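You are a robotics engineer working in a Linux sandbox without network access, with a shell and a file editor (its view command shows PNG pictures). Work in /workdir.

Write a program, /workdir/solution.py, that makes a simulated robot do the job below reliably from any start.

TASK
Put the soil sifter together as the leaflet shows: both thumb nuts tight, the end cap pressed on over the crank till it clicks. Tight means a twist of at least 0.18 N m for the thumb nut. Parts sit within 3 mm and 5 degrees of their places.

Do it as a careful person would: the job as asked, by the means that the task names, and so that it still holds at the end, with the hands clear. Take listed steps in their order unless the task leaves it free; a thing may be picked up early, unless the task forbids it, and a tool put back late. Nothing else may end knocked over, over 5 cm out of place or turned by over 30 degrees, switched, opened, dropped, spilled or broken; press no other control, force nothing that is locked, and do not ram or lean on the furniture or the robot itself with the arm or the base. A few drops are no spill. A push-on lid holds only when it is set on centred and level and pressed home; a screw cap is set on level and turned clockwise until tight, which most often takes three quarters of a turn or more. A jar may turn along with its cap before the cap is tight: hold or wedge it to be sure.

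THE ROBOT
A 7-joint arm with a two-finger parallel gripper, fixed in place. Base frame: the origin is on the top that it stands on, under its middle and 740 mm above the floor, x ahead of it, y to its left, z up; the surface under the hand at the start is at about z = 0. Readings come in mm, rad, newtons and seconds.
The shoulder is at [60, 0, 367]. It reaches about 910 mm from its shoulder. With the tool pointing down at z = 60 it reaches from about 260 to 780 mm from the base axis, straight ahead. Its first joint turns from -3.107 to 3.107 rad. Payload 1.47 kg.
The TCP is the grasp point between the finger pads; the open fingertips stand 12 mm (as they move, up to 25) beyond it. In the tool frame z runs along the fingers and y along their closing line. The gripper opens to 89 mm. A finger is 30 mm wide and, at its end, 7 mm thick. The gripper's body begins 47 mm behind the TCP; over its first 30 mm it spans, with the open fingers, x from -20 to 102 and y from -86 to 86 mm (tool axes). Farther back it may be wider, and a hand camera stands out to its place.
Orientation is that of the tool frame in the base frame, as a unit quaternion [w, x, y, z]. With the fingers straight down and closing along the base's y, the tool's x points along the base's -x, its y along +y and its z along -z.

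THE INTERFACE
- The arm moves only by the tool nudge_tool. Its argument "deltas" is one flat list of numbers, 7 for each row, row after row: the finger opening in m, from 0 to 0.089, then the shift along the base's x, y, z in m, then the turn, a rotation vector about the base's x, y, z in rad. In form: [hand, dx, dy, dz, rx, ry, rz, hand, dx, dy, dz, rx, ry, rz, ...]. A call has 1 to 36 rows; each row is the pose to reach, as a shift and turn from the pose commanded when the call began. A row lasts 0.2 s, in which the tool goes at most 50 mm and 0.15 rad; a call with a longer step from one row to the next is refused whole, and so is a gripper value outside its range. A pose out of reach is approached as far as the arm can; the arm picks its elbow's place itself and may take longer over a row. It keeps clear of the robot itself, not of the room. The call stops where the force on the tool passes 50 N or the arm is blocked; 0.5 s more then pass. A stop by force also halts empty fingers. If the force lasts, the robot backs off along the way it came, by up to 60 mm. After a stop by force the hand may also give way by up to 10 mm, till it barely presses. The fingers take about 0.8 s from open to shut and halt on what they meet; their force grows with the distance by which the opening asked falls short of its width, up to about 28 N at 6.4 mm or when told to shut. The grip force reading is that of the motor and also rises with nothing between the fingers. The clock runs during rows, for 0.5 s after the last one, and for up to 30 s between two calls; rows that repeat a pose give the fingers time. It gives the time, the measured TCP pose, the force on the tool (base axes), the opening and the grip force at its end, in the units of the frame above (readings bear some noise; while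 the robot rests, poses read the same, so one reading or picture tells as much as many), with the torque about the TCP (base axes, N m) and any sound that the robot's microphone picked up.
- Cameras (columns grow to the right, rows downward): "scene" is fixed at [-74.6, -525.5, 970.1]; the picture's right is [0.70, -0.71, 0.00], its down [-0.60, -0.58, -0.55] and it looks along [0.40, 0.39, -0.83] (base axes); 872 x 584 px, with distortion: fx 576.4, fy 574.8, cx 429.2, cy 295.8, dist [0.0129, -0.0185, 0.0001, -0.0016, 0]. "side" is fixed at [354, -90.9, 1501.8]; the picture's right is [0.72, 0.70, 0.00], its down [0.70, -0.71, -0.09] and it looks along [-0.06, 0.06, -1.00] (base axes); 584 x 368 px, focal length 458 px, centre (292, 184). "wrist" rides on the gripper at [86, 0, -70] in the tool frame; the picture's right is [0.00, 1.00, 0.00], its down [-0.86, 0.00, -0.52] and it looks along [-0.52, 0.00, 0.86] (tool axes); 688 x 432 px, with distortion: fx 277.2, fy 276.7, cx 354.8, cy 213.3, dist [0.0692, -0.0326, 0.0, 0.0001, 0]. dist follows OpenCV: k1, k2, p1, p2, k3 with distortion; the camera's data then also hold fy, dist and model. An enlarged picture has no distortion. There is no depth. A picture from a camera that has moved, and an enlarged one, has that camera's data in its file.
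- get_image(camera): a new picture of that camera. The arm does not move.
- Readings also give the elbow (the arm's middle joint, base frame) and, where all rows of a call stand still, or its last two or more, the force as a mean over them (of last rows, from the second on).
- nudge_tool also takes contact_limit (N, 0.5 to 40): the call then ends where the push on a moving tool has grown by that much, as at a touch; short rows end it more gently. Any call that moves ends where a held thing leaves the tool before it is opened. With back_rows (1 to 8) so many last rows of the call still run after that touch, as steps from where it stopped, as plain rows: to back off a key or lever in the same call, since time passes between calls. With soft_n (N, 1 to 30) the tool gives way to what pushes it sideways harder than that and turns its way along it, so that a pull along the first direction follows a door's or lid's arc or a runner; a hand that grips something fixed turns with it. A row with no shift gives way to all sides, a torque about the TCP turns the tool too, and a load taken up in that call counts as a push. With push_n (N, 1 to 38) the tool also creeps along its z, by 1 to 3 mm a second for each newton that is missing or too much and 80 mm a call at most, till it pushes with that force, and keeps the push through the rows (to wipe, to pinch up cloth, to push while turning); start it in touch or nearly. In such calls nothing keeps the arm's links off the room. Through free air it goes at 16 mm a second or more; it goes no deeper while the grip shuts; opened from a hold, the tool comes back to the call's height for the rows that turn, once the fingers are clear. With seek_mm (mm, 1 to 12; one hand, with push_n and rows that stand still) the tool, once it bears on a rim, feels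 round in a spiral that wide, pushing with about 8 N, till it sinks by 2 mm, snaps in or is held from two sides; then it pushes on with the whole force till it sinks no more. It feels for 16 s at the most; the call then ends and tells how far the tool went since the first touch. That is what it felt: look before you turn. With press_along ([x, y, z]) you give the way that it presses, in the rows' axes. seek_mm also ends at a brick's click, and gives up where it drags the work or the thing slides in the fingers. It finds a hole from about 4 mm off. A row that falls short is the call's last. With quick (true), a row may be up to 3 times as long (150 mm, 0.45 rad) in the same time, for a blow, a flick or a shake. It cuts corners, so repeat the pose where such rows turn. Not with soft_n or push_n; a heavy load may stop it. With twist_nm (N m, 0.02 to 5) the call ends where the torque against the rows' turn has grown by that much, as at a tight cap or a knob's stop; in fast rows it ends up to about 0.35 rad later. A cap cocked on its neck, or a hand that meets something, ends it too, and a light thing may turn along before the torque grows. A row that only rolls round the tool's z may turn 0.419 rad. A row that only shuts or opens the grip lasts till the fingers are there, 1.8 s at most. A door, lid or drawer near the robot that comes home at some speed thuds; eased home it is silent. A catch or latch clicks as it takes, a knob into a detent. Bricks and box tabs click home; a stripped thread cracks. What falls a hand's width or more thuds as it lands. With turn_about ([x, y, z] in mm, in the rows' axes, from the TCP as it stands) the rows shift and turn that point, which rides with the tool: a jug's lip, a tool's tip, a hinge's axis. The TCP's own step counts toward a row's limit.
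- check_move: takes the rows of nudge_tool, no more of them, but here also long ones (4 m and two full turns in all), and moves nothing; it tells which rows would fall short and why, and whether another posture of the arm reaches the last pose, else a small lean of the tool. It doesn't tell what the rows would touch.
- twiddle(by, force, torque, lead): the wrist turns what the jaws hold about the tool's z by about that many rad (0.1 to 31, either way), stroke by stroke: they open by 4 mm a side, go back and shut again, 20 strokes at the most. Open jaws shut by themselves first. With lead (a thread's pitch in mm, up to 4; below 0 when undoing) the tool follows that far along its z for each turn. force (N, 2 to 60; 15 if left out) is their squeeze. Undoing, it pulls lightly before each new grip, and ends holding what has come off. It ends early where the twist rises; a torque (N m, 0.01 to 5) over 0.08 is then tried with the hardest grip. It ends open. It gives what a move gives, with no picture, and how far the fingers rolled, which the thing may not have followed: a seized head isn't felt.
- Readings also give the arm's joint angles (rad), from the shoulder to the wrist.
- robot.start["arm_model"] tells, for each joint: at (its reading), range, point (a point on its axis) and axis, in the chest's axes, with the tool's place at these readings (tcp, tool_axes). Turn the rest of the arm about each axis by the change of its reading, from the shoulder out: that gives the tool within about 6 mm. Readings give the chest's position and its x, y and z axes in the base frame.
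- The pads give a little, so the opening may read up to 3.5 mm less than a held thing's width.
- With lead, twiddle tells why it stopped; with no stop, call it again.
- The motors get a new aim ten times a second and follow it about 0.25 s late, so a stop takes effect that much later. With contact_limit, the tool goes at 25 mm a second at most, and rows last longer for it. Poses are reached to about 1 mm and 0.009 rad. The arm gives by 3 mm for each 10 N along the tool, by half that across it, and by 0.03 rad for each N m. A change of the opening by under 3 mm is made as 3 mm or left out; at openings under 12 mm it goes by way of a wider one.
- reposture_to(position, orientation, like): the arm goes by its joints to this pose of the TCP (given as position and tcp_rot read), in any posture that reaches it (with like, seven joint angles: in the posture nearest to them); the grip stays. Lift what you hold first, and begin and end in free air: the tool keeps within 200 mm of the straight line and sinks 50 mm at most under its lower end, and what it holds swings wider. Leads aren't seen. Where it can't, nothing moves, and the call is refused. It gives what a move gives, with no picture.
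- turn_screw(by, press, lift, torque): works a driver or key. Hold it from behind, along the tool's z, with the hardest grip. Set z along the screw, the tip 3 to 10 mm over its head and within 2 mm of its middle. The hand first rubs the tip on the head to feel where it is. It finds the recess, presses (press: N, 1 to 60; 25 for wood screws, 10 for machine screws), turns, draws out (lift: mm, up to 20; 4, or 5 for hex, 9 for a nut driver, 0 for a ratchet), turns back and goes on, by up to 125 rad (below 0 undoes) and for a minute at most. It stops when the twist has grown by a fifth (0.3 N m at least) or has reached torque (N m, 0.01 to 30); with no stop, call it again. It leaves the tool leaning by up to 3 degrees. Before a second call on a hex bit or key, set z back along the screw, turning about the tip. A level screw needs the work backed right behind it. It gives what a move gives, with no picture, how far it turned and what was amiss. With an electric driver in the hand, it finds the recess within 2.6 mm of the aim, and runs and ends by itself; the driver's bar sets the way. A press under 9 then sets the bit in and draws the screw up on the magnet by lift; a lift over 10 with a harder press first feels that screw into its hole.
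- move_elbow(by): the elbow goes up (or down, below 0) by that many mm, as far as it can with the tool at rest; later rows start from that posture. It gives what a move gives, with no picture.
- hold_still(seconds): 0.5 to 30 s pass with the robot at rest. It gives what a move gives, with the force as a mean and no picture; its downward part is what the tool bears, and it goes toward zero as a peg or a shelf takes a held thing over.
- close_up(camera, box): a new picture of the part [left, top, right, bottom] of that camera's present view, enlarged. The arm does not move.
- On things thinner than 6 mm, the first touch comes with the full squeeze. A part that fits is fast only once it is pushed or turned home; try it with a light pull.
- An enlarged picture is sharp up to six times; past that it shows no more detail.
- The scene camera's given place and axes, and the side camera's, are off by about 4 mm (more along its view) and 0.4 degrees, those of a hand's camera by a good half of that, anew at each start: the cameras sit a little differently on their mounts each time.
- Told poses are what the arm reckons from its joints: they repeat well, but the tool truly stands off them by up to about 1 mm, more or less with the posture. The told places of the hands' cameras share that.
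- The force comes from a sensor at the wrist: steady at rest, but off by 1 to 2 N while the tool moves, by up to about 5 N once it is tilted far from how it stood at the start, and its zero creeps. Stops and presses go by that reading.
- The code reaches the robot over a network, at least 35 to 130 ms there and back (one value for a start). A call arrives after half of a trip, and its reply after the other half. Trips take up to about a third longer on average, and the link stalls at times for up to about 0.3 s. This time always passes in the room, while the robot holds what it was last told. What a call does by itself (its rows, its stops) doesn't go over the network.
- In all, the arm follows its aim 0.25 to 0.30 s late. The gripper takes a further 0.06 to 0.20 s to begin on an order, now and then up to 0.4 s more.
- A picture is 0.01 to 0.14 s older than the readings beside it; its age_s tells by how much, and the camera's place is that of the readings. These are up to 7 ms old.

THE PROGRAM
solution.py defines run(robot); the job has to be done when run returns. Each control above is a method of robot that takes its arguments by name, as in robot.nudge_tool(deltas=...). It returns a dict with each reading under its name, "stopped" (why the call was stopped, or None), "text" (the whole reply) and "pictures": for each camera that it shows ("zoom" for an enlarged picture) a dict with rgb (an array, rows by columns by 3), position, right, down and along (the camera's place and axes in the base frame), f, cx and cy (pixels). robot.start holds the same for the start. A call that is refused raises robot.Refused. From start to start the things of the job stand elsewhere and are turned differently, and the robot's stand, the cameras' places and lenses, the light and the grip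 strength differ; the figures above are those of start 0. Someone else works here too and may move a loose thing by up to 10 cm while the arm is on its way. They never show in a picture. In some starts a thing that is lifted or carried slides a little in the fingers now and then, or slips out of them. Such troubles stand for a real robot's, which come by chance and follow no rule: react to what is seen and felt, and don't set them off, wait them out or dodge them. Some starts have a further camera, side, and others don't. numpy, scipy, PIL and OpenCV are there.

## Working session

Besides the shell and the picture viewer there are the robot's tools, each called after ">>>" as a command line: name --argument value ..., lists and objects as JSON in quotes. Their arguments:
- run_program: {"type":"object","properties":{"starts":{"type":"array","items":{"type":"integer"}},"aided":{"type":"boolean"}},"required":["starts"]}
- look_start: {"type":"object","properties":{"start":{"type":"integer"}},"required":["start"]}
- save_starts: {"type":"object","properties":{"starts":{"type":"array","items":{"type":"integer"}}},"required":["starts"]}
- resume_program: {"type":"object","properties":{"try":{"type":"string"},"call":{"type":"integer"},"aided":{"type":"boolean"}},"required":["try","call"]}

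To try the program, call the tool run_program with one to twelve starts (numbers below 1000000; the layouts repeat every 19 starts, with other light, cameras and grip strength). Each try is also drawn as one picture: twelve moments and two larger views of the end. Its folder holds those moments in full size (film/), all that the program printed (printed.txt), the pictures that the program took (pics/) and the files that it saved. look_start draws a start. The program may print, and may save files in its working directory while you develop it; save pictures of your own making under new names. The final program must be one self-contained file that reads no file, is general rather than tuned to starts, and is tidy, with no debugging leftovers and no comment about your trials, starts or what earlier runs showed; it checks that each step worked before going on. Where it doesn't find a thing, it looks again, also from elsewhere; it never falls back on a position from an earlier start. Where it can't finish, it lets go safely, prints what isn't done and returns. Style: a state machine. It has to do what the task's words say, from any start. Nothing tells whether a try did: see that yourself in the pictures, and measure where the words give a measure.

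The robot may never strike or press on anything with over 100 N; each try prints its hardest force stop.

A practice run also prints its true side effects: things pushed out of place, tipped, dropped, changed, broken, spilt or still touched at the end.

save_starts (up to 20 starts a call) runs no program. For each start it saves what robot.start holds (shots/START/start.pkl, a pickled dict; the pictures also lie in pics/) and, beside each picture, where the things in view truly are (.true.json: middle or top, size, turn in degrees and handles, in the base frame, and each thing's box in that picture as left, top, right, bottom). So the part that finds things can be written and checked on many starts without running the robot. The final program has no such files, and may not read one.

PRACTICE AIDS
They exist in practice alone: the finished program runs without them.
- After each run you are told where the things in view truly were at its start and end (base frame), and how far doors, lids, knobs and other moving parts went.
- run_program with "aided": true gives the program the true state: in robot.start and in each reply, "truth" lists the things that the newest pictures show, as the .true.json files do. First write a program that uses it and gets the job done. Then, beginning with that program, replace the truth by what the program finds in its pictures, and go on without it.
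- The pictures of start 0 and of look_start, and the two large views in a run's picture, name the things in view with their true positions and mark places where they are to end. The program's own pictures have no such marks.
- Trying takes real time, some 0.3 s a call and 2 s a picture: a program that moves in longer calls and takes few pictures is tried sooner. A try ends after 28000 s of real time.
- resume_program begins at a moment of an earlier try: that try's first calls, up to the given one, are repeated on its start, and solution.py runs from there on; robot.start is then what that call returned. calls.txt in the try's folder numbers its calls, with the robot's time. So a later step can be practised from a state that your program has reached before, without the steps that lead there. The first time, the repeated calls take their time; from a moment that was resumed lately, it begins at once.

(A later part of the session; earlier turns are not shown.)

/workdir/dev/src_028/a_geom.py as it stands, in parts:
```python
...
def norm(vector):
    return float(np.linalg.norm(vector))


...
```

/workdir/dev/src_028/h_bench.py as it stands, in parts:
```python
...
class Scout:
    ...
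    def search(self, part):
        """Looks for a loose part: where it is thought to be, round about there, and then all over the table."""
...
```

>>> run_program --starts '[67,71,78,81,87,94,95,96,98,107,108,111]' --aided true

```text
start 67: the program ran to its end; ended at 1092 s after 665 calls; force stops 0; side effects: none; picture: runs/028_start67/film.png
truly, at the start (base frame, mm): sifter stand middle [307.0, -213.0, 68.0], turned -89.0 degrees; sifter drum middle [230.0, 48.0, 35.0], turned -90.0 degrees; blue mesh middle [411.0, 125.0, 19.0], turned -87.0 degrees; red paddle middle [404.0, -493.0, 53.0], turned -91.0 degrees; green bridge middle [198.0, -555.0, 26.0], turned -91.0 degrees; crank middle [291.0, -587.0, 30.0], turned 52.0 degrees; thumb nut middle [276.0, -479.0, 17.0], turned 85.0 degrees; thumb nut middle [488.0, -497.0, 12.0], turned -20.0 degrees; yellow end cap middle [440.0, -680.0, 17.0], turned 31.0 degrees; right sifter parts board middle [318.0, -556.0, 19.0], turned -91.0 degrees
truly, at the end (base frame, mm): sifter stand middle [307.0, -213.0, 68.0], turned -89.0 degrees; sifter drum middle [307.0, -214.0, 84.0], turned -89.0 degrees; blue mesh middle [307.0, -214.0, 81.0], turned -164.0 degrees; red paddle middle [307.0, -214.0, 121.0], turned -89.0 degrees; green bridge middle [307.0, -214.0, 123.0], turned -90.0 degrees; crank middle [277.0, -214.0, 159.0], turned -179.0 degrees; thumb nut middle [306.0, -119.0, 136.0], turned -90.0 degrees; thumb nut middle [309.0, -307.0, 136.0], turned -152.0 degrees; yellow end cap middle [306.0, -214.0, 163.0], turned -64.0 degrees; sifter leaflet middle [590.0, -220.0, 133.0], turned -90.0 degrees; left sifter parts board middle [302.0, 110.0, 5.0], turned -90.0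 degrees
691 setback: the fingers missed the thumb nut
The sifter is put together: both nuts are tight and the cap has clicked on.

start 71: the program ran to its end; ended at 1103 s after 655 calls; force stops 0; side effects: none; picture: runs/028_start71/film.png
truly, at the start (base frame, mm): sifter stand middle [325.0, 78.0, 68.0], turned 75.0 degrees; sifter drum middle [212.0, 333.0, 35.0], turned -89.0 degrees; blue mesh middle [449.0, 450.0, 18.0], turned -174.0 degrees; red paddle middle [324.0, -204.0, 52.0], turned 29.0 degrees; green bridge middle [200.0, -225.0, 26.0], turned -90.0 degrees; crank middle [295.0, -90.0, 30.0], turned -15.0 degrees; thumb nut middle [348.0, -336.0, 17.0], turned 138.0 degrees; thumb nut middle [288.0, -344.0, 17.0], turned -124.0 degrees; yellow end cap middle [458.0, -396.0, 10.0], turned -2.0 degrees; sifter leaflet middle [590.0, 80.0, 133.0], turned -90.0 degrees; right sifter parts board middle [320.0, -225.0, 19.0], turned -90.0 degrees
truly, at the end (base frame, mm): sifter stand middle [325.0, 78.0, 68.0], turned 75.0 degrees; sifter drum middle [324.0, 79.0, 84.0], turned -105.0 degrees; blue mesh middle [324.0, 79.0, 81.0], turned 156.0 degrees; red paddle middle [324.0, 79.0, 121.0], turned -100.0 degrees; green bridge middle [325.0, 79.0, 123.0], turned 75.0 degrees; crank middle [294.0, 84.0, 159.0], turned 170.0 degrees; thumb nut middle [300.0, -13.0, 136.0], turned -165.0 degrees; thumb nut middle [350.0, 169.0, 136.0], turned 162.0 degrees; yellow end cap middle [323.0, 79.0, 163.0], turned -93.0 degrees; sifter leaflet middle [590.0, 80.0, 133.0], turned -90.0 degrees; right sifter parts board middle [320.0, -225.0, 19.0], turned -90.0 degrees; left sifter parts board middle [283.0, 396.0, 5.0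], turned -89.0 degrees
truly, parts that move: brown carton back top flap turns from 90 (shut) to 0 (open) degrees: 0 at the start, 0 to 0 on the way, 0 at the end; brown carton right top flap turns from 90 (shut) to 0 (open) degrees: -0 at the start, -0 to -0 on the way, -0 at the end
The sifter is put together: both nuts are tight and the cap has clicked on.

start 78: the program ran to its end; ended at 903 s after 521 calls; force stops 0; side effects: none; picture: runs/028_start78/film.png
truly, at the start (base frame, mm): sifter stand middle [289.0, 89.0, 68.0], turned 81.0 degrees; sifter drum middle [218.0, 341.0, 35.0], turned -91.0 degrees; blue mesh middle [400.0, 413.0, 19.0], turned -97.0 degrees; red paddle middle [289.0, -136.0, 52.0], turned -180.0 degrees; green bridge middle [189.0, -238.0, 26.0], turned -92.0 degrees; crank middle [370.0, -382.0, 30.0], turned 138.0 degrees; thumb nut middle [332.0, -253.0, 17.0], turned -33.0 degrees; thumb nut middle [383.0, -203.0, 17.0], turned 10.0 degrees; yellow end cap middle [447.0, -239.0, 17.0], turned 102.0 degrees; sifter leaflet middle [590.0, 80.0, 133.0], turned -90.0 degrees; left sifter parts board middle [291.0, 401.0, 5.0], turned -91.0 degrees; potted snake plant middle [603.0, 635.0, 289.0], turned 90.0 degrees
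truly, at the end (base frame, mm): sifter stand middle [289.0, 89.0, 68.0], turned 80.0 degrees; sifter drum middle [288.0, 89.0, 84.0], turned -100.0 degrees; blue mesh middle [288.0, 89.0, 81.0], turned -51.0 degrees; red paddle middle [288.0, 89.0, 121.0], turned -100.0 degrees; green bridge middle [289.0, 89.0, 123.0], turned 80.0 degrees; crank middle [259.0, 94.0, 160.0], turned 170.0 degrees; thumb nut middle [274.0, -4.0, 136.0], turned 171.0 degrees; thumb nut middle [305.0, 181.0, 136.0], turned -166.0 degrees; yellow end cap middle [288.0, 90.0, 163.0], turned -146.0 degrees; sifter leaflet middle [590.0, 80.0, 133.0], turned -90.0 degrees; left sifter parts board middle [291.0, 401.0, 5.0], turned -91.0 degrees; right sifter parts board middle [309.0, -242.0, 19.0], turned -92.0 degrees
The sifter is put together: both nuts are tight and the cap has clicked on.

start 81: the program ran to its end; ended at 1202 s after 687 calls; force stops 0; side effects: none; picture: runs/028_start81/film.png
truly, at the start (base frame, mm): sifter stand middle [276.0, -92.0, 68.0], turned 89.0 degrees; sifter drum middle [233.0, 138.0, 35.0], turned -87.0 degrees; blue mesh middle [398.0, 303.0, 19.0], turned -170.0 degrees; red paddle middle [437.0, -406.0, 21.0], turned -40.0 degrees; green bridge middle [194.0, -380.0, 26.0], turned -88.0 degrees; crank middle [341.0, -474.0, 30.0], turned -162.0 degrees; thumb nut middle [298.0, -297.0, 17.0], turned -52.0 degrees; thumb nut middle [432.0, -481.0, 17.0], turned 156.0 degrees; yellow end cap middle [340.0, -356.0, 17.0], turned -81.0 degrees; sifter leaflet middle [593.0, -60.0, 133.0], turned -90.0 degrees; left sifter parts board middle [301.0, 204.0, 5.0], turned -87.0 degrees; right sifter parts board middle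 [313.0, -376.0, 19.0], turned -88.0 degrees
truly, at the end (base frame, mm): sifter stand middle [276.0, -92.0, 68.0], turned 89.0 degrees; sifter drum middle [278.0, -92.0, 84.0], turned -151.0 degrees; blue mesh middle [278.0, -93.0, 81.0], turned 20.0 degrees; red paddle middle [277.0, -92.0, 121.0], turned 87.0 degrees; green bridge middle [277.0, -92.0, 123.0], turned -92.0 degrees; crank middle [307.0, -93.0, 160.0], turned -2.0 degrees; thumb nut middle [278.0, 2.0, 136.0], turned -93.0 degrees; thumb nut middle [274.0, -186.0, 136.0], turned -125.0 degrees; yellow end cap middle [278.0, -92.0, 163.0], turned -112.0 degrees; sifter leaflet middle [593.0, -60.0, 133.0], turned -90.0 degrees; right sifter parts board middle [313.0, -376.0, 19.0], turned -88.0 degrees; left sifter parts board middle [301.0, 204.0, 5.0], turned -87.0 degrees
truly, parts that move: brown carton right top flap turns from 90 (shut) to 0 (open) degrees: -0 at the start, -0 to -0 on the way, -0 at the end; brown carton back top flap turns from 90 (shut) to 0 (open) degrees: 0 at the start, 0 to 0 on the way, 0 at the end
98 setback: found no place to look from
342 setback: the fingers missed the mesh
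501 setback: the part slipped from the fingers
The sifter is put together: both nuts are tight and the cap has clicked on.

start 87: the program ran to its end; ended at 1105 s after 659 calls; force stops 0; side effects: none; picture: runs/028_start87/film.png
truly, at the start (base frame, mm): sifter stand middle [361.0, -212.0, 68.0], turned -96.0 degrees; sifter drum middle [228.0, 32.0, 35.0], turned -92.0 degrees; blue mesh middle [455.0, 161.0, 19.0], turned -174.0 degrees; red paddle middle [301.0, -686.0, 13.0], turned 111.0 degrees; green bridge middle [176.0, -523.0, 26.0], turned -87.0 degrees; crank middle [489.0, -622.0, 16.0], turned 66.0 degrees; thumb nut middle [453.0, -476.0, 17.0], turned 150.0 degrees; thumb nut middle [286.0, -456.0, 17.0], turned 47.0 degrees; yellow end cap middle [313.0, -547.0, 17.0], turned 177.0 degrees; sifter leaflet middle [595.0, -243.0, 133.0], turned -89.0 degrees; right sifter parts board middle [296.0, -516.0, 19.0], turned -87.0 degrees
truly, at the end (base frame, mm): sifter stand middle [359.0, -212.0, 68.0], turned -96.0 degrees; sifter drum middle [359.0, -212.0, 84.0], turned 144.0 degrees; blue mesh middle [359.0, -212.0, 81.0], turned 155.0 degrees; red paddle middle [359.0, -212.0, 121.0], turned -98.0 degrees; green bridge middle [360.0, -212.0, 123.0], turned 84.0 degrees; crank middle [330.0, -207.0, 160.0], turned 173.0 degrees; thumb nut middle [349.0, -305.0, 136.0], turned 172.0 degrees; thumb nut middle [370.0, -118.0, 136.0], turned 84.0 degrees; yellow end cap middle [358.0, -212.0, 163.0], turned 32.0 degrees; sifter leaflet middle [595.0, -243.0, 133.0], turned -89.0 degrees; left sifter parts board middle [302.0, 91.0, 5.0], turned -92.0 degrees; right sifter parts board middle [296.0, -516.0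, 19.0], turned -87.0 degrees
309 setback: found no way to carry the mesh
The sifter is put together: both nuts are tight and the cap has clicked on.

start 94: the program ran to its end; ended at 915 s after 566 calls; force stops 0; side effects: none; picture: runs/028_start94/film.png
truly, at the start (base frame, mm): sifter stand middle [314.0, -59.0, 68.0], turned -16.0 degrees; sifter drum middle [210.0, 174.0, 35.0], turned -93.0 degrees; blue mesh middle [436.0, 254.0, 19.0], turned 110.0 degrees; red paddle middle [405.0, -310.0, 53.0], turned -90.0 degrees; green bridge middle [200.0, -375.0, 26.0], turned -90.0 degrees; crank middle [434.0, -509.0, 33.0], turned 116.0 degrees; thumb nut middle [470.0, -338.0, 17.0], turned -104.0 degrees; thumb nut middle [287.0, -288.0, 17.0], turned 67.0 degrees; yellow end cap middle [351.0, -367.0, 17.0], turned 9.0 degrees; sifter leaflet middle [590.0, -70.0, 133.0], turned -90.0 degrees; right sifter parts board middle [320.0, -375.0, 19.0], turned -90.0 degrees
truly, at the end (base frame, mm): sifter stand middle [314.0, -58.0, 68.0], turned -16.0 degrees; sifter drum middle [314.0, -57.0, 84.0], turned 164.0 degrees; blue mesh middle [315.0, -57.0, 81.0], turned 79.0 degrees; red paddle middle [315.0, -57.0, 121.0], turned 164.0 degrees; green bridge middle [315.0, -58.0, 123.0], turned -16.0 degrees; crank middle [323.0, -29.0, 160.0], turned 73.0 degrees; thumb nut middle [224.0, -32.0, 136.0], turned 38.0 degrees; thumb nut middle [405.0, -84.0, 136.0], turned 160.0 degrees; yellow end cap middle [315.0, -57.0, 163.0], turned -9.0 degrees; sifter leaflet middle [590.0, -70.0, 133.0], turned -90.0 degrees; left sifter parts board middle [285.0, 232.0, 5.0], turned -93.0 degrees; right sifter parts board middle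 [320.0, -375.0, 19.0], turned -90.0 degrees
The sifter is put together: both nuts are tight and the cap has clicked on.

start 95: the program ran to its end; ended at 350 s after 223 calls; force stops 0; side effects: none; picture: runs/028_start95/film.png
truly, at the start (base frame, mm): sifter stand middle [327.0, 6.0, 68.0], turned 15.0 degrees; sifter drum middle [223.0, 224.0, 35.0], turned -85.0 degrees; blue mesh middle [416.0, 367.0, 19.0], turned 81.0 degrees; red paddle middle [406.0, -353.0, 21.0], turned -69.0 degrees; green bridge middle [171.0, -312.0, 26.0], turned -93.0 degrees; crank middle [330.0, -292.0, 30.0], turned -37.0 degrees; thumb nut middle [334.0, -403.0, 17.0], turned 123.0 degrees; thumb nut middle [283.0, -485.0, 14.0], turned 2.0 degrees; yellow end cap middle [285.0, -349.0, 17.0], turned 48.0 degrees; sifter leaflet middle [590.0, -12.0, 133.0], turned -91.0 degrees; right sifter parts board middle [291.0, -319.0, 19.0], turned -93.0 degrees
truly, at the end (base frame, mm): sifter stand middle [327.0, 6.0, 68.0], turned 15.0 degrees; sifter drum middle [328.0, 5.0, 84.0], turned -105.0 degrees; blue mesh middle [328.0, 5.0, 81.0], turned 144.0 degrees; red paddle middle [324.0, 236.0, 52.0], turned -162.0 degrees; green bridge middle [171.0, -312.0, 26.0], turned -93.0 degrees; crank middle [330.0, -292.0, 30.0], turned -37.0 degrees; thumb nut middle [334.0, -403.0, 17.0], turned 123.0 degrees; thumb nut middle [283.0, -485.0, 14.0], turned 2.0 degrees; yellow end cap middle [285.0, -349.0, 17.0], turned 48.0 degrees; left sifter parts board middle [290.0, 292.0, 5.0], turned -85.0 degrees; sifter leaflet middle [590.0, -12.0, 133.0], turned -91.0 degrees; yellow cloth middle [397.0, 598.0, 25.0], its own corners [[465.0,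 663.0, 1.0], [411.0, 578.0, 1.0], [316.0, 466.0, 1.0], [359.0, 691.0, 4.0]], 25% lying open; potted snake plant middle [602.0, 535.0, 289.0], turned 90.0 degrees
183 setback: the part slipped from the fingers
328 setback: the paddle is not to be seen in the fingers
329 setback: the paddle is not to be seen in the fingers
330 setback: the paddle is not to be seen in the fingers
332 setback: the paddle is not to be seen in the fingers
333 setback: the paddle is not to be seen in the fingers
335 setback: the paddle is not to be seen in the fingers
336 setback: the paddle is not to be seen in the fingers
338 setback: the paddle is not to be seen in the fingers
339 setback: the paddle is not to be seen in the fingers
340 setback: the paddle is not to be seen in the fingers
342 setback: the paddle is not to be seen in the fingers
Not done: paddle, bridge, thumb nut, thumb nut, crank, end cap (the paddle is not to be seen in the fingers).

start 96: the program ran to its end; ended at 1117 s after 736 calls; force stops 0; side effects: none; picture: runs/028_start96/film.png
truly, at the start (base frame, mm): sifter stand middle [326.0, -118.0, 68.0], turned -24.0 degrees; sifter drum middle [237.0, 116.0, 35.0], turned -84.0 degrees; blue mesh middle [432.0, 247.0, 19.0], turned 84.0 degrees; red paddle middle [439.0, -387.0, 52.0], turned -169.0 degrees; green bridge middle [200.0, -425.0, 26.0], turned -90.0 degrees; crank middle [499.0, -511.0, 16.0], turned -60.0 degrees; thumb nut middle [280.0, -364.0, 17.0], turned 139.0 degrees; thumb nut middle [289.0, -472.0, 17.0], turned 46.0 degrees; yellow end cap middle [315.0, -538.0, 17.0], turned 144.0 degrees; sifter leaflet middle [594.0, -117.0, 133.0], turned -90.0 degrees; left sifter parts board middle [302.0, 185.0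, 5.0], turned -84.0 degrees
truly, at the end (base frame, mm): sifter stand middle [326.0, -117.0, 68.0], turned -24.0 degrees; sifter drum middle [326.0, -118.0, 84.0], turned -144.0 degrees; blue mesh middle [326.0, -118.0, 81.0], turned -64.0 degrees; red paddle middle [325.0, -118.0, 121.0], turned -21.0 degrees; green bridge middle [325.0, -117.0, 123.0], turned -24.0 degrees; crank middle [315.0, -145.0, 160.0], turned -111.0 degrees; thumb nut middle [412.0, -154.0, 136.0], turned 91.0 degrees; thumb nut middle [240.0, -79.0, 136.0], turned -89.0 degrees; yellow end cap middle [325.0, -118.0, 163.0], turned 36.0 degrees; sifter leaflet middle [594.0, -117.0, 133.0], turned -90.0 degrees; left sifter parts board middle [302.0, 185.0, 5.0], turned -84.0 degrees; right sifter parts board middle [320.0, -425.0, 19.0], turned -90.0 degrees
The sifter is put together: both nuts are tight and the cap has clicked on.

start 98: the program ran to its end; ended at 1035 s after 646 calls; force stops 0; side effects: none; picture: runs/028_start98/film.png
truly, at the start (base frame, mm): sifter stand middle [432.0, 39.0, 68.0], turned -142.0 degrees; sifter drum middle [230.0, 121.0, 35.0], turned -45.0 degrees; blue mesh middle [305.0, 345.0, 19.0], turned -85.0 degrees; red paddle middle [663.0, -123.0, 52.0], turned -106.0 degrees; green bridge middle [583.0, -301.0, 26.0], turned -45.0 degrees; crank middle [847.0, -243.0, 30.0], turned -151.0 degrees; thumb nut middle [763.0, -71.0, 12.0], turned -7.0 degrees; thumb nut middle [677.0, -277.0, 17.0], turned 0.0 degrees; yellow end cap middle [707.0, -205.0, 17.0], turned -138.0 degrees; sifter leaflet middle [643.0, 196.0, 133.0], turned -45.0 degrees; right sifter parts board middle [668.0, -216.0, 19.0], turned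 -45.0 degrees; left sifter parts board middle [237.0, 216.0, 5.0], turned -45.0 degrees
truly, at the end (base frame, mm): sifter stand middle [431.0, 38.0, 68.0], turned -142.0 degrees; sifter drum middle [431.0, 38.0, 84.0], turned 158.0 degrees; blue mesh middle [432.0, 38.0, 81.0], turned -37.0 degrees; red paddle middle [431.0, 38.0, 121.0], turned -142.0 degrees; green bridge middle [430.0, 38.0, 123.0], turned 38.0 degrees; crank middle [449.0, 15.0, 160.0], turned -52.0 degrees; thumb nut middle [505.0, 96.0, 136.0], turned -36.0 degrees; thumb nut middle [357.0, -20.0, 136.0], turned 151.0 degrees; yellow end cap middle [431.0, 38.0, 163.0], turned -26.0 degrees; sifter leaflet middle [643.0, 196.0, 133.0], turned -45.0 degrees; left sifter parts board middle [237.0, 216.0, 5.0], turned -45.0 degrees
265 setback: the fingers missed the mesh
The sifter is put together: both nuts are tight and the cap has clicked on.

start 107: the program ran to its end; ended at 1107 s after 727 calls; force stops 0; side effects: none; picture: runs/028_start107/film.png
truly, at the start (base frame, mm): sifter stand middle [332.0, -76.0, 68.0], turned 150.0 degrees; sifter drum middle [238.0, 177.0, 35.0], turned -91.0 degrees; blue mesh middle [428.0, 242.0, 19.0], turned -174.0 degrees; red paddle middle [394.0, -319.0, 53.0], turned -93.0 degrees; green bridge middle [185.0, -372.0, 26.0], turned -93.0 degrees; crank middle [348.0, -484.0, 30.0], turned -80.0 degrees; thumb nut middle [320.0, -344.0, 17.0], turned -47.0 degrees; thumb nut middle [294.0, -394.0, 17.0], turned 175.0 degrees; yellow end cap middle [492.0, -499.0, 8.0], turned -160.0 degrees; right sifter parts board middle [305.0, -379.0, 19.0], turned -93.0 degrees; sifter leaflet middle [590.0, -70.0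, 133.0], turned -90.0 degrees
truly, at the end (base frame, mm): sifter stand middle [332.0, -78.0, 68.0], turned 149.0 degrees; sifter drum middle [332.0, -78.0, 84.0], turned -91.0 degrees; blue mesh middle [332.0, -78.0, 81.0], turned 49.0 degrees; red paddle middle [332.0, -78.0, 121.0], turned -24.0 degrees; green bridge middle [332.0, -79.0, 123.0], turned -31.0 degrees; crank middle [344.0, -51.0, 160.0], turned 66.0 degrees; thumb nut middle [251.0, -30.0, 136.0], turned 84.0 degrees; thumb nut middle [412.0, -127.0, 136.0], turned 172.0 degrees; yellow end cap middle [332.0, -77.0, 163.0], turned -16.0 degrees; sifter leaflet middle [590.0, -70.0, 133.0], turned -90.0 degrees; right sifter parts board middle [305.0, -379.0, 19.0], turned -93.0 degrees; left sifter parts board middle [312.0, 238.0, 5.0], turned -91.0 degrees
549 setback: the thumb nut is not where it was
The sifter is put together: both nuts are tight and the cap has clicked on.

start 108: the program ran to its end; ended at 1090 s after 688 calls; force stops 0; side effects: none; picture: runs/028_start108/film.png
truly, at the start (base frame, mm): sifter stand middle [314.0, -164.0, 68.0], turned 89.0 degrees; sifter drum middle [248.0, 73.0, 35.0], turned -90.0 degrees; blue mesh middle [440.0, 146.0, 19.0], turned 163.0 degrees; red paddle middle [450.0, -639.0, 12.0], turned 7.0 degrees; green bridge middle [162.0, -483.0, 26.0], turned -82.0 degrees; crank middle [287.0, -393.0, 30.0], turned -95.0 degrees; thumb nut middle [306.0, -580.0, 17.0], turned -111.0 degrees; thumb nut middle [381.0, -396.0, 17.0], turned 144.0 degrees; yellow end cap middle [310.0, -454.0, 17.0], turned -80.0 degrees; sifter leaflet middle [595.0, -193.0, 133.0], turned -90.0 degrees; left sifter parts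 board middle [320.0, 135.0, 5.0], turned -90.0 degrees; potted snake plant middle [602.0, 385.0, 289.0], turned 90.0 degrees
truly, at the end (base frame, mm): sifter stand middle [314.0, -164.0, 68.0], turned 89.0 degrees; sifter drum middle [313.0, -164.0, 84.0], turned 149.0 degrees; blue mesh middle [313.0, -164.0, 81.0], turned 174.0 degrees; red paddle middle [313.0, -164.0, 121.0], turned -85.0 degrees; green bridge middle [314.0, -163.0, 123.0], turned 89.0 degrees; crank middle [284.0, -166.0, 160.0], turned -175.0 degrees; thumb nut middle [312.0, -258.0, 136.0], turned -152.0 degrees; thumb nut middle [316.0, -70.0, 136.0], turned -8.0 degrees; yellow end cap middle [313.0, -164.0, 163.0], turned -62.0 degrees; sifter leaflet middle [595.0, -193.0, 133.0], turned -90.0 degrees; left sifter parts board middle [320.0, 135.0, 5.0], turned -90.0 degrees; right sifter parts board middle [281.0, -465.0, 19.0], turned -82.0 degrees
The sifter is put together: both nuts are tight and the cap has clicked on.

start 111: the program ran to its end; ended at 1087 s after 642 calls; force stops 0; side effects: none; picture: runs/028_start111/film.png
truly, at the start (base frame, mm): sifter stand middle [312.0, -316.0, 68.0], turned -163.0 degrees; sifter drum middle [241.0, -79.0, 35.0], turned 177.0 degrees; blue mesh middle [462.0, 48.0, 18.0], turned 21.0 degrees; red paddle middle [405.0, -560.0, 53.0], turned -90.0 degrees; green bridge middle [200.0, -625.0, 26.0], turned -90.0 degrees; crank middle [423.0, -675.0, 30.0], turned 148.0 degrees; thumb nut middle [279.0, -628.0, 17.0], turned -33.0 degrees; thumb nut middle [336.0, -693.0, 17.0], turned -102.0 degrees; yellow end cap middle [340.0, -572.0, 17.0], turned 174.0 degrees
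truly, at the end (base frame, mm): sifter stand middle [312.0, -315.0, 68.0], turned -163.0 degrees; sifter drum middle [311.0, -314.0, 84.0], turned 77.0 degrees; blue mesh middle [311.0, -315.0, 81.0], turned 143.0 degrees; red paddle middle [311.0, -315.0, 121.0], turned 15.0 degrees; green bridge middle [311.0, -316.0, 123.0], turned 17.0 degrees; crank middle [303.0, -287.0, 160.0], turned 105.0 degrees; thumb nut middle [401.0, -288.0, 136.0], turned -51.0 degrees; thumb nut middle [222.0, -343.0, 136.0], turned 74.0 degrees; yellow end cap middle [311.0, -315.0, 163.0], turned -84.0 degrees; sifter leaflet middle [595.0, -323.0, 133.0], turned -89.0 degrees; left sifter parts board middle [292.0, -17.0, 5.0], turned -90.0 degrees; right sifter parts board middle [320.0, -625.0, 19.0], turned -90.0 degrees
truly, parts that move: brown carton right bottom flap turns from 90 (shut) to 0 (open) degrees: -0 at the start, -0 to -0 on the way, -0 at the end; brown carton right wall turns from 90 (shut) to 0 (open) degrees: 2 at the start, 2 to 2 on the way, 2 at the end; brown carton back bottom flap turns from 90 (shut) to 0 (open) degrees: 0 at the start, 0 to 0 on the way, 0 at the end
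The sifter is put together: both nuts are tight and the cap has clicked on.
```

```bash
cd /workdir && grep -n "" runs/028_start95/log.txt | sed -n '60,175p' | cut -c1-230
```

```text
60:[ 229.2 #138]   fit stand v32 score 0.71/0.71/0.71 n2 moved [-0.1  0.  -0. ] at [326.3   5.4  67.5] yaw -165.0 tilt 0.1 | err [-0.7 -0.6 -0.5] true yaw 15.0 tilt 0
61:[ 240.7 #142]      nudge [ 0.    0.   -7.49] [0. 0. 0.] pos [328.8, 5.1, 99.3] F [-0.7, 0.1, -2.1] Tz 0.0 open 12.1 stopped in row 3: the force on the tool  
62:[ 240.7 #142]   felt down: off [0.9 0.1 0.5]
63:[ 240.7 #142] RELEASE drum q [ 0.1 -0.  -0.1  3.  -0.   0.2  0.3] real 482
64:[ 245.4 #145] CHECK drum q [ 0.1 -0.6 -0.1  2.8 -0.   0.9  0.3] real 485
65:[ 247.9 #148]   fit stand v33 score 0.71/0.70/0.71 n1 moved [0.2 0.1 0.3] at [326.4   5.5  67.9] yaw -165.1 tilt 0.1 | err [-0.6 -0.5 -0.1] true yaw 15.0 tilt 0
66:[ 249.1 #150]   fit drum v34 score 0.76 moved [ 0.2 -0.1  0.1] at [327.4   4.9  84. ] yaw 15.1 tilt 0.3 | err [-0.6 -0.1  0. ] true yaw -105.0 tilt 0
67:[ 249.1 #150]   sits [-0.7  0.8  0.1] tilt 0.2
68:[ 249.1 #150] PICK mesh q [ 0.1 -0.6 -0.1  2.8 -0.   0.9  0.3] real 488
69:[ 249.1 #150]   grasp direct True w 24 open 50.0 lean 0 cam [ 0.65 -0.76 -0.  ] at [415. 366.  41.] slide [0. 0. 0.] 0.7s
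70:[ 254.7 #154]   fit mesh v35 score 0.93 moved [ 0.3 -0.4 -0. ] at [415.2 365.7  19.3] yaw -3.5 tilt 0.1 | err [-0.8 -1.3  0.3] true yaw 81.0 tilt 0
71:[ 264.7 #160] INSERT mesh q [ 0.9  0.5 -0.1  2.1  0.1  0.6  1.6] real 502
72:[ 269.0 #163]   held v36 score 0.82/0.82 slid [ 0.9  0.3 -0.1] [ 0.  -0.  -0.3] at [327.1   4.  196.9] yaw 59.9 tilt 0.4 | err [ 0.1 -0.  -0.1] true yaw 145.0 tilt 0
73:[ 270.1 #165]   fit stand v37 score 0.64/0.65/0.65 n1 moved [-0.1  0.1 -0.8] at [326.3   5.5  67.1] yaw -165.2 tilt 0.1 | err [-0.7 -0.5 -0.9] true yaw 15.0 tilt 0
74:[ 270.1 #165]   fit drum v38 score 0.60 moved [ 0.2 -0.3  0.1] at [327.    5.1  83.3] yaw 14.8 tilt 0.4 | err [-1.   0.1 -0.7] true yaw -105.0 tilt 0
75:[ 273.4 #168]   held v39 score 0.83/0.83 slid [ 0.   0.  -0.1] [-0.  -0.  -0.3] at [327.1   4.9 161.6] yaw 60.1 tilt 0.3 | err [ 0.1 -0.1  0.6] true yaw 145.0 tilt 0
76:[ 273.4 #168]   fit stand v40 score 0.59/0.59/0.57 n2 moved [-0.1 -0.  -0.6] at [326.1   5.5  66.4] yaw -165.2 tilt 0.1 | err [-0.9 -0.5 -1.6] true yaw 15.0 tilt 0
77:[ 273.4 #168]   fit drum v41 score 0.53 moved [-0.5  0.3  0.4] at [327.4   5.   83. ] yaw 15.0 tilt 0.5 | err [-0.6 -0.  -1. ] true yaw -105.0 tilt 0
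78:[ 283.3 #171]      nudge [  0.     0.   -85.15] [0. 0. 0.] pos [328.4, 5.4, 102.0] F [-0.6, -0.1, 1.1] Tz -0.02 open 23.5 stopped in row 35: the force on the tool 
79:[ 283.3 #171]   felt down: off [ 0.1 -0.   2.2]
80:[ 283.3 #171] RELEASE mesh q [ 0.4 -0.1 -0.4  3.  -0.1  0.2 -0.2] real 529
81:[ 288.1 #174] CHECK mesh q [ 0.3 -0.6 -0.3  2.9 -0.2  0.9 -0.1] real 533
82:[ 290.5 #177]   fit stand v42 score 0.72/0.70/0.72 n1 moved [ 0.2 -0.2  1.2] at [326.3   5.3  67.7] yaw -165.3 tilt 0.1 | err [-0.7 -0.7 -0.3] true yaw 15.0 tilt 0
83:[ 291.7 #179]   fit mesh v43 score 0.83 moved [1.  0.  0.3] at [327.1   4.6  80.9] yaw 60.3 tilt 0.5 | err [-0.9 -0.4 -0.1] true yaw 144.0 tilt 0
84:[ 291.7 #179]   sits [-0.5  0.9  0.3] tilt 0.4
85:[ 291.7 #179] PICK paddle q [ 0.3 -0.6 -0.3  2.9 -0.2  0.9 -0.1] real 538
86:[ 291.7 #179]   grasp direct False w 25 open 51.0 lean 50 cam [0.63 0.15 0.76] at [ 412. -353.   40.] slide [0. 0. 0.] 4.9s
87:[ 306.1 #186]   fit paddle v44 score 0.67 moved [-0.1 -0.1 -0. ] at [ 405.2 -353.1   21. ] yaw -69.7 tilt 89.8 | err [-0.8 -0.1  0. ] true yaw -69.0 tilt 90
88:[ 315.6 #192] SET_DOWN paddle q [-2.   0.9  1.   2.2  0.3  0.4 -1.8] real 561
89:[ 316.6 #194]   held v45 score 0.81/0.81 slid [0.9 0.4 1.1] [-1.6  0.5  1.3] at [ 406.5 -352.5   90.5] yaw -71.8 tilt 90.0 | err [-0.5 -0.5 -0.5] true yaw -72.0 tilt 89
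90:[ 327.5 #199]   held v0 score 0.33/0.47 slid [-0.  0.  0.] [0. 0. 0.] at [322.1 233.9 122. ] yaw -157.7 tilt 0.2 | err [-0.9 -1.1  9. ] true yaw -162.0 tilt 2
91:[ 327.5 #199] SETBACK the paddle is not to be seen in the fingers
92:[ 327.5 #199] RECOVER paddle q [-0.3  0.3  0.6  2.6  0.9  0.7  0.5] real 580
93:[ 327.5 #199] SET_DOWN paddle q [-0.3  0.3  0.6  2.6  0.9  0.7  0.5] real 580
94:[ 328.9 #201]   held v0 score 0.31/0.45 slid [-0.  0.  0.] [0. 0. 0.] at [322.1 233.9 121.9] yaw -157.7 tilt 0.2 | err [-0.9 -1.1  8.9] true yaw -162.0 tilt 2
95:[ 328.9 #201] SETBACK the paddle is not to be seen in the fingers
96:[ 328.9 #201] RECOVER paddle q [-0.3  0.3  0.6  2.6  0.9  0.7  0.5] real 583
97:[ 328.9 #201] SET_DOWN paddle q [-0.3  0.3  0.6  2.6  0.9  0.7  0.5] real 583
98:[ 330.4 #203]   held v0 score 0.33/0.45 slid [-0.  0.  0.] [0. 0. 0.] at [322.1 233.9 121.9] yaw -157.7 tilt 0.2 | err [-0.9 -1.1  8.9] true yaw -162.0 tilt 2
99:[ 330.4 #203] SETBACK the paddle is not to be seen in the fingers
100:[ 330.4 #203] RECOVER paddle q [-0.3  0.3  0.6  2.6  0.9  0.7  0.5] real 585
101:[ 330.4 #203] SET_DOWN paddle q [-0.3  0.3  0.6  2.6  0.9  0.7  0.5] real 585
102:[ 331.8 #205]   held v0 score 0.31/0.46 slid [-0.  0.  0.] [0. 0. 0.] at [322.1 233.9 121.9] yaw -157.7 tilt 0.2 | err [-0.9 -1.1  8.9] true yaw -162.0 tilt 2
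103:[ 331.8 #205] SETBACK the paddle is not to be seen in the fingers
104:[ 331.8 #205] RECOVER paddle q [-0.3  0.3  0.6  2.6  0.9  0.7  0.5] real 587
105:[ 331.8 #205] SET_DOWN paddle q [-0.3  0.3  0.6  2.6  0.9  0.7  0.5] real 587
106:[ 333.2 #207]   held v0 score 0.32/0.47 slid [-0.  0.  0.] [0. 0. 0.] at [322.1 233.9 121.9] yaw -157.7 tilt 0.2 | err [-0.9 -1.1  8.9] true yaw -162.0 tilt 2
107:[ 333.2 #207] SETBACK the paddle is not to be seen in the fingers
108:[ 333.2 #207] RECOVER paddle q [-0.3  0.3  0.6  2.6  0.9  0.7  0.5] real 589
109:[ 333.2 #207] SET_DOWN paddle q [-0.3  0.3  0.6  2.6  0.9  0.7  0.5] real 589
110:[ 334.7 #209]   held v0 score 0.31/0.45 slid [-0.  0.  0.] [0. 0. 0.] at [322.1 233.9 121.9] yaw -157.7 tilt 0.2 | err [-0.9 -1.1  8.9] true yaw -162.0 tilt 2
111:[ 334.7 #209] SETBACK the paddle is not to be seen in the fingers
112:[ 334.7 #209] RECOVER paddle q [-0.3  0.3  0.6  2.6  0.9  0.7  0.5] real 592
113:[ 334.7 #209] SET_DOWN paddle q [-0.3  0.3  0.6  2.6  0.9  0.7  0.5] real 592
114:[ 336.1 #211]   held v0 score 0.33/0.45 slid [-0.  0.  0.] [0. 0. 0.] at [322.1 233.9 121.9] yaw -157.7 tilt 0.2 | err [-0.9 -1.1  8.9] true yaw -162.0 tilt 2
115:[ 336.1 #211] SETBACK the paddle is not to be seen in the fingers
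116:[ 336.1 #211] RECOVER paddle q [-0.3  0.3  0.6  2.6  0.9  0.7  0.5] real 594
117:[ 336.1 #211] SET_DOWN paddle q [-0.3  0.3  0.6  2.6  0.9  0.7  0.5] real 594
118:[ 337.6 #213]   held v0 score 0.30/0.46 slid [-0.  0.  0.] [0. 0. 0.] at [322.1 233.9 121.9] yaw -157.7 tilt 0.2 | err [-0.9 -1.1  8.9] true yaw -162.0 tilt 2
119:[ 337.6 #213] SETBACK the paddle is not to be seen in the fingers
120:[ 337.6 #213] RECOVER paddle q [-0.3  0.3  0.6  2.6  0.9  0.7  0.5] real 597
121:[ 337.6 #213] SET_DOWN paddle q [-0.3  0.3  0.6  2.6  0.9  0.7  0.5] real 597
122:[ 339.1 #215]   held v0 score 0.30/0.44 slid [-0.  0.  0.] [0. 0. 0.] at [322.1 233.9 121.9] yaw -157.7 tilt 0.2 | err [-0.9 -1.1  8.9] true yaw -162.0 tilt 2
123:[ 339.1 #215] SETBACK the paddle is not to be seen in the fingers
124:[ 339.1 #215] RECOVER paddle q [-0.3  0.3  0.6  2.6  0.9  0.7  0.5] real 600
125:[ 339.1 #215] SET_DOWN paddle q [-0.3  0.3  0.6  2.6  0.9  0.7  0.5] real 600
126:[ 340.5 #217]   held v0 score 0.32/0.45 slid [-0.  0.  0.] [0. 0. 0.] at [322.1 233.9 121.9] yaw -157.7 tilt 0.2 | err [-0.9 -1.1  8.9] true yaw -162.0 tilt 2
127:[ 340.5 #217] SETBACK the paddle is not to be seen in the fingers
128:[ 340.5 #217] RECOVER paddle q [-0.3  0.3  0.6  2.6  0.9  0.7  0.5] real 602
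129:[ 340.5 #217] GIVE_UP paddle q [-0.3  0.3  0.6  2.6  0.9  0.7  0.5] real 602
130:[ 340.5 #217] SET_DOWN paddle q [-0.3  0.3  0.6  2.6  0.9  0.7  0.5] real 602
131:[ 342.0 #219]   held v0 score 0.31/0.46 slid [-0.  0.  0.] [0. 0. 0.] at [322.1 233.9 121.9] yaw -157.7 tilt 0.2 | err [-0.9 -1.1  8.9] true yaw -162.0 tilt 2
132:[ 342.0 #219] SETBACK the paddle is not to be seen in the fingers
133:[ 345.8 #220]      nudge [   0.      0.   -116.78] [0. 0. 0.] pos [332.5, 217.5, 57.7] F [0.1, 0.6, 0.3] Tz 0.04 open 24.9 stopped in row 4: the force on the tool  
```

```bash
cd /workdir && for d in runs/028_*; do echo "== $d REF $(grep -c REFUSED $d/log.txt) SHORT $(grep -c SHORT $d/log.txt) STRAIGHTEN $(grep -c STRAIGHTEN $d/log.txt) $(grep FINISH $d/log.txt | grep -o 'real.*')"; grep TRUTH $d/log.txt | tail -1 | cut -c1-260; done
```

```text
== runs/028_start107 REF 2 SHORT 0 STRAIGHTEN 5 real 2207
[1106.0 #724]   TRUTH stand [332, -78, 68] y149 t0 drum [332, -78, 84] y-91 t0 paddle [332, -78, 121] y-24 t1 bridge [332, -79, 123] y-31 t0 crank [344, -51, 160] y66 t4 cap [332, -77, 163] y-16 t1 drum [0.6 1.7]
== runs/028_start108 REF 10 SHORT 0 STRAIGHTEN 4 real 2176
[1088.5 #677]   TRUTH stand [314, -164, 68] y89 t0 drum [313, -164, 84] y149 t0 paddle [313, -164, 121] y-85 t1 bridge [314, -163, 123] y89 t0 crank [284, -166, 160] y-175 t3 cap [313, -164, 163] y-62 t1 drum [-0.4  1. ]
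== runs/028_start111 REF 3 SHORT 0 STRAIGHTEN 2 real 2140
[1085.6 #638]   TRUTH stand [312, -315, 68] y-163 t0 drum [311, -314, 84] y77 t0 paddle [311, -315, 121] y15 t0 bridge [311, -316, 123] y17 t0 crank [303, -287, 160] y105 t2 cap [311, -315, 163] y-84 t0 drum [-0.7  1.1]
== runs/028_start67 REF 2 SHORT 0 STRAIGHTEN 1 real 2088
[1091.0 #662]   TRUTH stand [307, -213, 68] y-89 t0 drum [307, -214, 84] y-89 t0 paddle [307, -214, 121] y-89 t1 bridge [307, -214, 123] y-90 t0 crank [277, -214, 159] y-179 t4 cap [306, -214, 163] y-64 t1 drum [-0.5  0.6]
== runs/028_start71 REF 0 SHORT 0 STRAIGHTEN 3 real 2303
[1101.6 #654]   TRUTH stand [325, 78, 68] y75 t0 drum [324, 79, 84] y-105 t0 paddle [324, 79, 121] y-100 t1 bridge [325, 79, 123] y75 t0 crank [294, 84, 159] y170 t4 cap [323, 79, 163] y-93 t1 drum [0.3 0.5]
== runs/028_start78 REF 2 SHORT 0 STRAIGHTEN 1 real 2005
[ 901.6 #518]   TRUTH stand [289, 89, 68] y80 t0 drum [288, 89, 84] y-100 t0 paddle [288, 89, 121] y-100 t1 bridge [289, 89, 123] y80 t0 crank [259, 94, 160] y170 t4 cap [288, 90, 163] y-146 t1 drum [0.4 1.8]
== runs/028_start81 REF 0 SHORT 0 STRAIGHTEN 1 real 2289
[1200.6 #686]   TRUTH stand [276, -92, 68] y89 t0 drum [278, -92, 84] y-151 t0 paddle [277, -92, 121] y87 t1 bridge [277, -92, 123] y-92 t0 crank [307, -93, 160] y-2 t3 cap [278, -92, 163] y-112 t1 drum [0.6 1. ]
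== runs/028_start87 REF 0 SHORT 0 STRAIGHTEN 1 real 2099
[1103.5 #658]   TRUTH stand [359, -212, 68] y-96 t0 drum [359, -212, 84] y144 t0 paddle [359, -212, 121] y-98 t1 bridge [360, -212, 123] y84 t0 crank [330, -207, 160] y173 t3 cap [358, -212, 163] y32 t1 drum [0.2 0.6]
== runs/028_start94 REF 5 SHORT 0 STRAIGHTEN 1 real 1944
[ 914.0 #560]   TRUTH stand [314, -58, 68] y-16 t0 drum [314, -57, 84] y164 t0 paddle [315, -57, 121] y164 t1 bridge [315, -58, 123] y-16 t0 crank [323, -29, 160] y73 t3 cap [315, -57, 163] y-9 t1 drum [-0.6  0.3]
== runs/028_start95 REF 0 SHORT 0 STRAIGHTEN 0 
== runs/028_start96 REF 5 SHORT 0 STRAIGHTEN 4 real 2530
[1116.1 #730]   TRUTH stand [326, -117, 68] y-24 t0 drum [326, -118, 84] y-144 t0 paddle [325, -118, 121] y-21 t1 bridge [325, -117, 123] y-24 t0 crank [315, -145, 160] y-111 t4 cap [325, -118, 163] y36 t1 drum [1.1 1.3]
== runs/028_start98 REF 2 SHORT 0 STRAIGHTEN 1 real 2042
[1034.2 #643]   TRUTH stand [431, 38, 68] y-142 t0 drum [431, 38, 84] y158 t0 paddle [431, 38, 121] y-142 t0 bridge [430, 38, 123] y38 t0 crank [449, 15, 160] y-52 t3 cap [431, 38, 163] y-26 t0 drum [-0.3 -0.1]
```

```bash
cd /workdir && ls runs/028_start95/pics | tail -30 | head -12; sed -n '195,203p' runs/028_start95/calls.txt | cut -c1-200; grep -h "held v" runs/0{21,22,23,24,25,28}_*/log.txt | awk '{print}' | python3 -c "
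import sys,re,numpy as np
for l in sys.stdin:
    m=re.search(r'score ([\d.]+)/([\d.]+) slid \[(.*?)\] \[(.*?)\].*err \[(.*?)\]',l)
    if m:
        s=np.array(m.group(3).split(),float); r=np.array(m.group(4).split(),float); e=np.array(m.group(5).split(),float)
        if np.linalg.norm(s)>2.5 or np.linalg.norm(r)>4 or np.linalg.norm(e)>2.5: print(l.strip()[:200])
" | grep -v "322.1 233.9" | head -40
```

```text
205_zoom.json
205_zoom.png
207_zoom.json
207_zoom.png
215_zoom.json
215_zoom.png
223_zoom.json
223_zoom.png
229_zoom.json
229_zoom.png
231_zoom.json
231_zoom.png
195 320.8 s reposture_to
196 325.0 s reposture_to
197 326.4 s reposture_to
198 327.5 s hold_still
199 327.5 s close_up
200 328.9 s hold_still
201 329.0 s close_up
202 330.4 s hold_still
203 330.4 s close_up
[ 467.1 #286]   held v57 score 0.78/0.78 slid [0.5 0.7 2.4] [-0.3  0.1 -0.1] at [ 336.9 -115.6  218.3] yaw -97.1 tilt 0.3 | err [ 0.9 -0.6  0.3] true yaw 83.0 tilt 0
[ 580.7 #354]   held v68 score 0.38/0.89 slid [ 0.  -0.2 -4.8] [ 0.1  0.3 -0.4] at [ 335.  -396.9  205.1] yaw 39.8 tilt 0.3 | err [ 0.   0.1 -0.9] true yaw -155.0 tilt 1
[ 642.0 #406]   held v77 score 0.35/0.92 slid [ 0.1  0.2 -4.8] [ 0.  -0.4  0.3] at [ 305.7 -118.4  205.4] yaw 30.6 tilt 0.3 | err [-0.3  0.6 -0.6] true yaw -44.0 tilt 0
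[ 252.0 #153]   held v34 score 0.56/0.58 slid [0.  0.  2.8] [ 0.1  0.1 -0.4] at [331.3 -74.6  81.4] yaw 31.5 tilt 0.2 | err [0.3 0.4 0.4] true yaw -148.0 tilt 0
[ 351.8 #204]   held v45 score 0.64/0.75 slid [-0.  -0.5  5.9] [-0.5 -0.1 -0.2] at [325.    6.8 224.1] yaw 15.4 tilt 0.6 | err [-1.   0.8  0.1] true yaw -165.0 tilt 0
[ 269.8 #146]   held v35 score 0.28/0.81 slid [-4.5  0.  -3.7] [-0.   1.2  0.1] at [318.3  77.8 199.6] yaw 14.3 tilt 1.0 | err [ 0.3 -0.2 -0.4] true yaw -149.0 tilt 2
[ 386.4 #223]   held v56 score 0.69/0.82 slid [0.7 0.4 3.7] [ 0.3 -0.2 -0.3] at [323.1  78.9 216.5] yaw -105.1 tilt 0.4 | err [-0.9 -0.1 -1.5] true yaw 75.0 tilt 0
[ 314.6 #186]   held v38 score 0.49/0.62 slid [-0.3 -0.  -2.5] [-1.4  4.2  0.6] at [337.7 134.3  92.8] yaw 27.0 tilt 85.9 | err [ 0.7  0.3 -0.2] true yaw -153.0 tilt 83
[ 234.9 #121]   held v21 score 0.34/0.78 slid [-1.7  0.1  8. ] [ 0.6 -0.2 -2.6] at [ 305.9 -213.1  204.4] yaw 33.2 tilt 0.7 | err [ 0.9  0.9 -0.6] true yaw -87.0 tilt 1
[ 751.6 #444]   held v72 score 0.37/0.89 slid [ 0.1  0.1 -4.8] [ 0.1  0.4 -0. ] at [ 306.3 -116.9  205. ] yaw -89.1 tilt 0.3 | err [ 0.3  1.1 -0. ] true yaw -74.0 tilt 0
[ 324.2 #176]   held v42 score 0.46/0.66 slid [0.3 0.4 6.4] [-0.8 -0.  -0.4] at [323.1  78.2 222.4] yaw -105.0 tilt 0.9 | err [-0.9 -0.8 -0.6] true yaw -106.0 tilt 0
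[ 911.6 #506]   held v86 score 0.86/0.86 slid [-0.2 -0.3 -0.9] [0.  0.3 4.8] at [ 273.5 -185.7  202.3] yaw -95.8 tilt 0.4 | err [-0.5  0.3  0.3] true yaw -111.0 tilt 0
[1150.9 #642]   held v102 score 0.86/0.90 slid [ 0.6  0.1 -3.8] [-0.1 -0.1  0.1] at [276.1 -91.4 230.6] yaw -31.2 tilt 0.3 | err [-0.9 -0.4  0.6] true yaw -115.0 tilt 0
[1005.3 #578]   held v92 score 0.64/0.67 slid [-0.3  0.3  0.6] [0.2 2.2 0.4] at [ 328.5 -208.4  237. ] yaw 172.8 tilt 2.2 | err [-1.5  0.6 -2. ] true yaw 174.0 tilt 0
[1010.0 #583]   held v95 score 0.64/0.66 slid [-0.2 -0.7  0.3] [-0.7 -0.7 -1.6] at [ 330.3 -208.   203.7] yaw 174.4 tilt 1.2 | err [-1.7  0.  -2.3] true yaw 174.0 tilt 3grep: runs/022_*/log.txt: No such file or directory
grep: runs/023_*/log.txt: No such file or directory
grep: runs/024_*/log.txt: No such file or directory
```

```bash
cd /workdir && cat src/f_eye.py && sed -n '305,380p' src/d_arm.py
```

```text
# ---------------------------------------------------------------- the hand camera

DOWN = np.diag([1.0, -1.0, -1.0])
CAMERA_ON_TOOL = (86.0, 0.0, -69.5)
GLANCES = ((-0.7, 0.0), (-0.45, 0.0), (-0.7, -0.35), (0.0, 0.4), (0.55, 0.8), (0.75, 1.0))


class Eye:
    """Aims the hand camera and takes enlarged pictures with it."""

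    def __init__(self, robot, arm):
        self.robot, self.arm = robot, arm
        self.lens = robot.start["pictures"]["wrist"]
        self.on_tool = self.mount = pose(arm.tool[:3, :3].T @ camera_pose(self.lens)[:3, :3], CAMERA_ON_TOOL)

    def shoot(self, point=None, radius=0.0):
        """A picture of a ball of the room, or of the whole view."""
        self.arm.rest()
        size = np.array(self.lens["rgb"].shape[1::-1], float)
        middle, half = size / 2, size / 2
        if point is not None:
            local = apply(inverse(self.arm.tool @ self.on_tool), point)
            flat, (k1, k2) = local[:2] / local[2], self.lens["dist"][:2]
            half = size / 2 * np.clip(2 * radius * self.lens["f"] * (1 + flat @ flat) / local[2] / size[1], 1 / 6, 1)
            pixel = self.lens["f"] * flat * (1 + k1 * (flat @ flat) + k2 * (flat @ flat) ** 2) + (self.lens["cx"], self.lens["cy"])
            middle = np.clip(pixel, half, size - half)
        picture = self.robot.close_up(camera="wrist", box=np.r_[middle - half, middle + half].tolist())["pictures"]["zoom"]
        tool = camera_pose(picture) @ inverse(self.on_tool)
        self.arm.agree(tool)
        return View(picture, tool, self.mount, self.arm.opening)

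    def station(self, point, distance, side, slant, pitch):
        """The tool pose whose camera, on the given side of the hand, sees a point at a slant from the vertical."""
        rot = about_z(side) @ about_y(-pitch) @ DOWN
        sight = math.sin(slant) * direction(side) - math.cos(slant) * Z
        return pose(rot, point - distance * sight - rot @ self.on_tool[:3, 3])

    def vantages(self, planner, point, distance, earlier, screens):
        """Yields tool poses with a free sight of a point, from other directions than the earlier views."""
        outward, ranked = heading(point - SHOULDER), []
        for side, (slant, pitch), stretch in itertools.product(outward + AROUND[::2] + 0.2, GLANCES, (1, 1.35)):
            tool = self.station(point, distance * stretch, side, slant, pitch)
            camera = (tool @ self.on_tool)[:3, 3]
            apart = min([angle_between(camera - point, view.camera[:3, 3] - point) for view in earlier], default=PI)
            way, twist = gap(tool, self.arm.tool)
            cost = way / 400 + twist / 2 + abs(pitch) + 3 * (stretch - 1) + 8 * max(0.0, 0.85 - apart)
            ranked.append((cost + max(0.0, abs(wrap(side - outward)) - 1.8), tool, camera))
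        found = []
        for cost, tool, camera in sorted(ranked, key=lambda entry: entry[0]):
            while found and found[0][0] < cost + 0.6:
                yield found.pop(0)[1]
            if planner.hand_gap(tool) > 22:
                sight = np.c_[np.linspace(point, camera, 24)[2:], np.zeros(22)]
                effort = planner.effort(tool) + max(0.0, 12 - float(clearance(sight, screens + PEDESTAL + COLUMN))) / 3
                if effort < math.inf:
                    found = sorted(found + [(cost + effort, tool)], key=lambda entry: entry[0])
        yield from (tool for _, tool in found)

    def visit(self, planner, point, radius, earlier=(), screens=()):
        """Goes to look at a ball of the room from a new direction."""
        for tool in itertools.islice(self.vantages(planner, point, 165 + radius, earlier, list(screens)), 4):
            if self.arm.travel(planner, tool):
                return self.shoot(point, radius)
        raise Setback("found no place to look from")

    def note(self, reading):
        self.tool, self.q = shift(*self.offset) @ reading_pose(reading), np.array(reading["joint angles"])
        self.opening, self.torque = reading["opening"], np.array(reading["wrist_torque"])
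        self.force = np.array(reading.get("mean force", reading["ft_force"]))
        self.stopped, self.heard = reading["stopped"] or "", self.heard + str(reading.get("heard", ""))
        self.fell_short = "out of reach" in reading["text"]
        if self.fell_short:
            self.shunned = np.vstack([self.shunned, self.q])
        if "left the tool" in self.stopped:
            raise Setback("the part slipped from the fingers")

    def clicked(self):
        return "snap" in self.heard or "click" in self.heard

    def agree(self, tool):
        """Takes over the place of the tool that a picture tells, which differs a little from the reading."""
        self.offset = self.offset + tool[:3, 3] - self.tool[:3, 3]
        self.tool = pose(self.tool[:3, :3], tool[:3, 3])

    def rest(self, seconds=0.5):
        self.note(self.robot.hold_still(seconds=seconds))

    def rows(self, steps, **options):
        """Runs rows given as (shift, turn) from the commanded pose."""
        deltas = [float(v) for move, roll in steps for v in (self.grip / 1000, *np.asarray(move) / 1000, *roll)]
        self.note(self.robot.nudge_tool(deltas=deltas, **options))

    def nudge(self, move=(0, 0, 0), roll=(0, 0, 0), pace=20.0, rest=0, whirl=0.12, **options):
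        """Shifts and turns the tool from its commanded pose, by pace mm and whirl rad a row at the most."""
        move, roll = np.asarray(move, float), np.asarray(roll, float)
        count = max(1, math.ceil(norm(move) / pace), math.ceil(norm(roll) / whirl))
        while True:
            now = min(count, 36 - rest)
            shares = [min(i, now) / count for i in range(1, now + rest + 1)]
            self.rows([(move * s, roll * s) for s in shares], **options)
            if now == count or self.stopped or self.fell_short:
                return
            move, roll, count = move * (1 - now / count), roll * (1 - now / count), count - now

    def go(self, goal, **options):
        """A straight move to a pose."""
        self.nudge(goal[:3, 3] - self.tool[:3, 3], turn_vector(goal[:3, :3] @ self.tool[:3, :3].T), **options)

    def set_grip(self, opening):
        self.grip = float(np.clip(opening, 0, FULL_OPENING))
        self.nudge()

    def reposture(self, q, halvings=3):
        """Moves the joints to a posture, in shorter steps if the robot refuses a long one."""
        tool = tool_pose(q)
        x, y, z, w = Rotation.from_matrix(tool[:3, :3]).as_quat().tolist()
        try:
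            self.note(self.robot.reposture_to(position=tool[:3, 3].tolist(), orientation=[w, x, y, z], like=q.tolist()))
        except self.robot.Refused:
            if not halvings:
                self.shunned = np.vstack([self.shunned, q])
                raise
            self.reposture((self.q + q) / 2, halvings - 1)
            self.reposture(q, halvings - 1)
        if self.stopped:
            raise Setback("the arm was stopped on its way: " + self.stopped)

    def travel(self, planner, goal, visits=()):
        """Goes through free air to a tool pose from which those in visits are in reach; false if there is no way."""
        for attempt in range(5):
            way = next(itertools.islice(planner.ways(self.q, goal, visits, self.shunned), attempt // 2, None), None)
            if way is None:
                break
            try:
                for q in way:
                    self.reposture(q)
                return True
            except self.robot.Refused:
                continue
        return False
```

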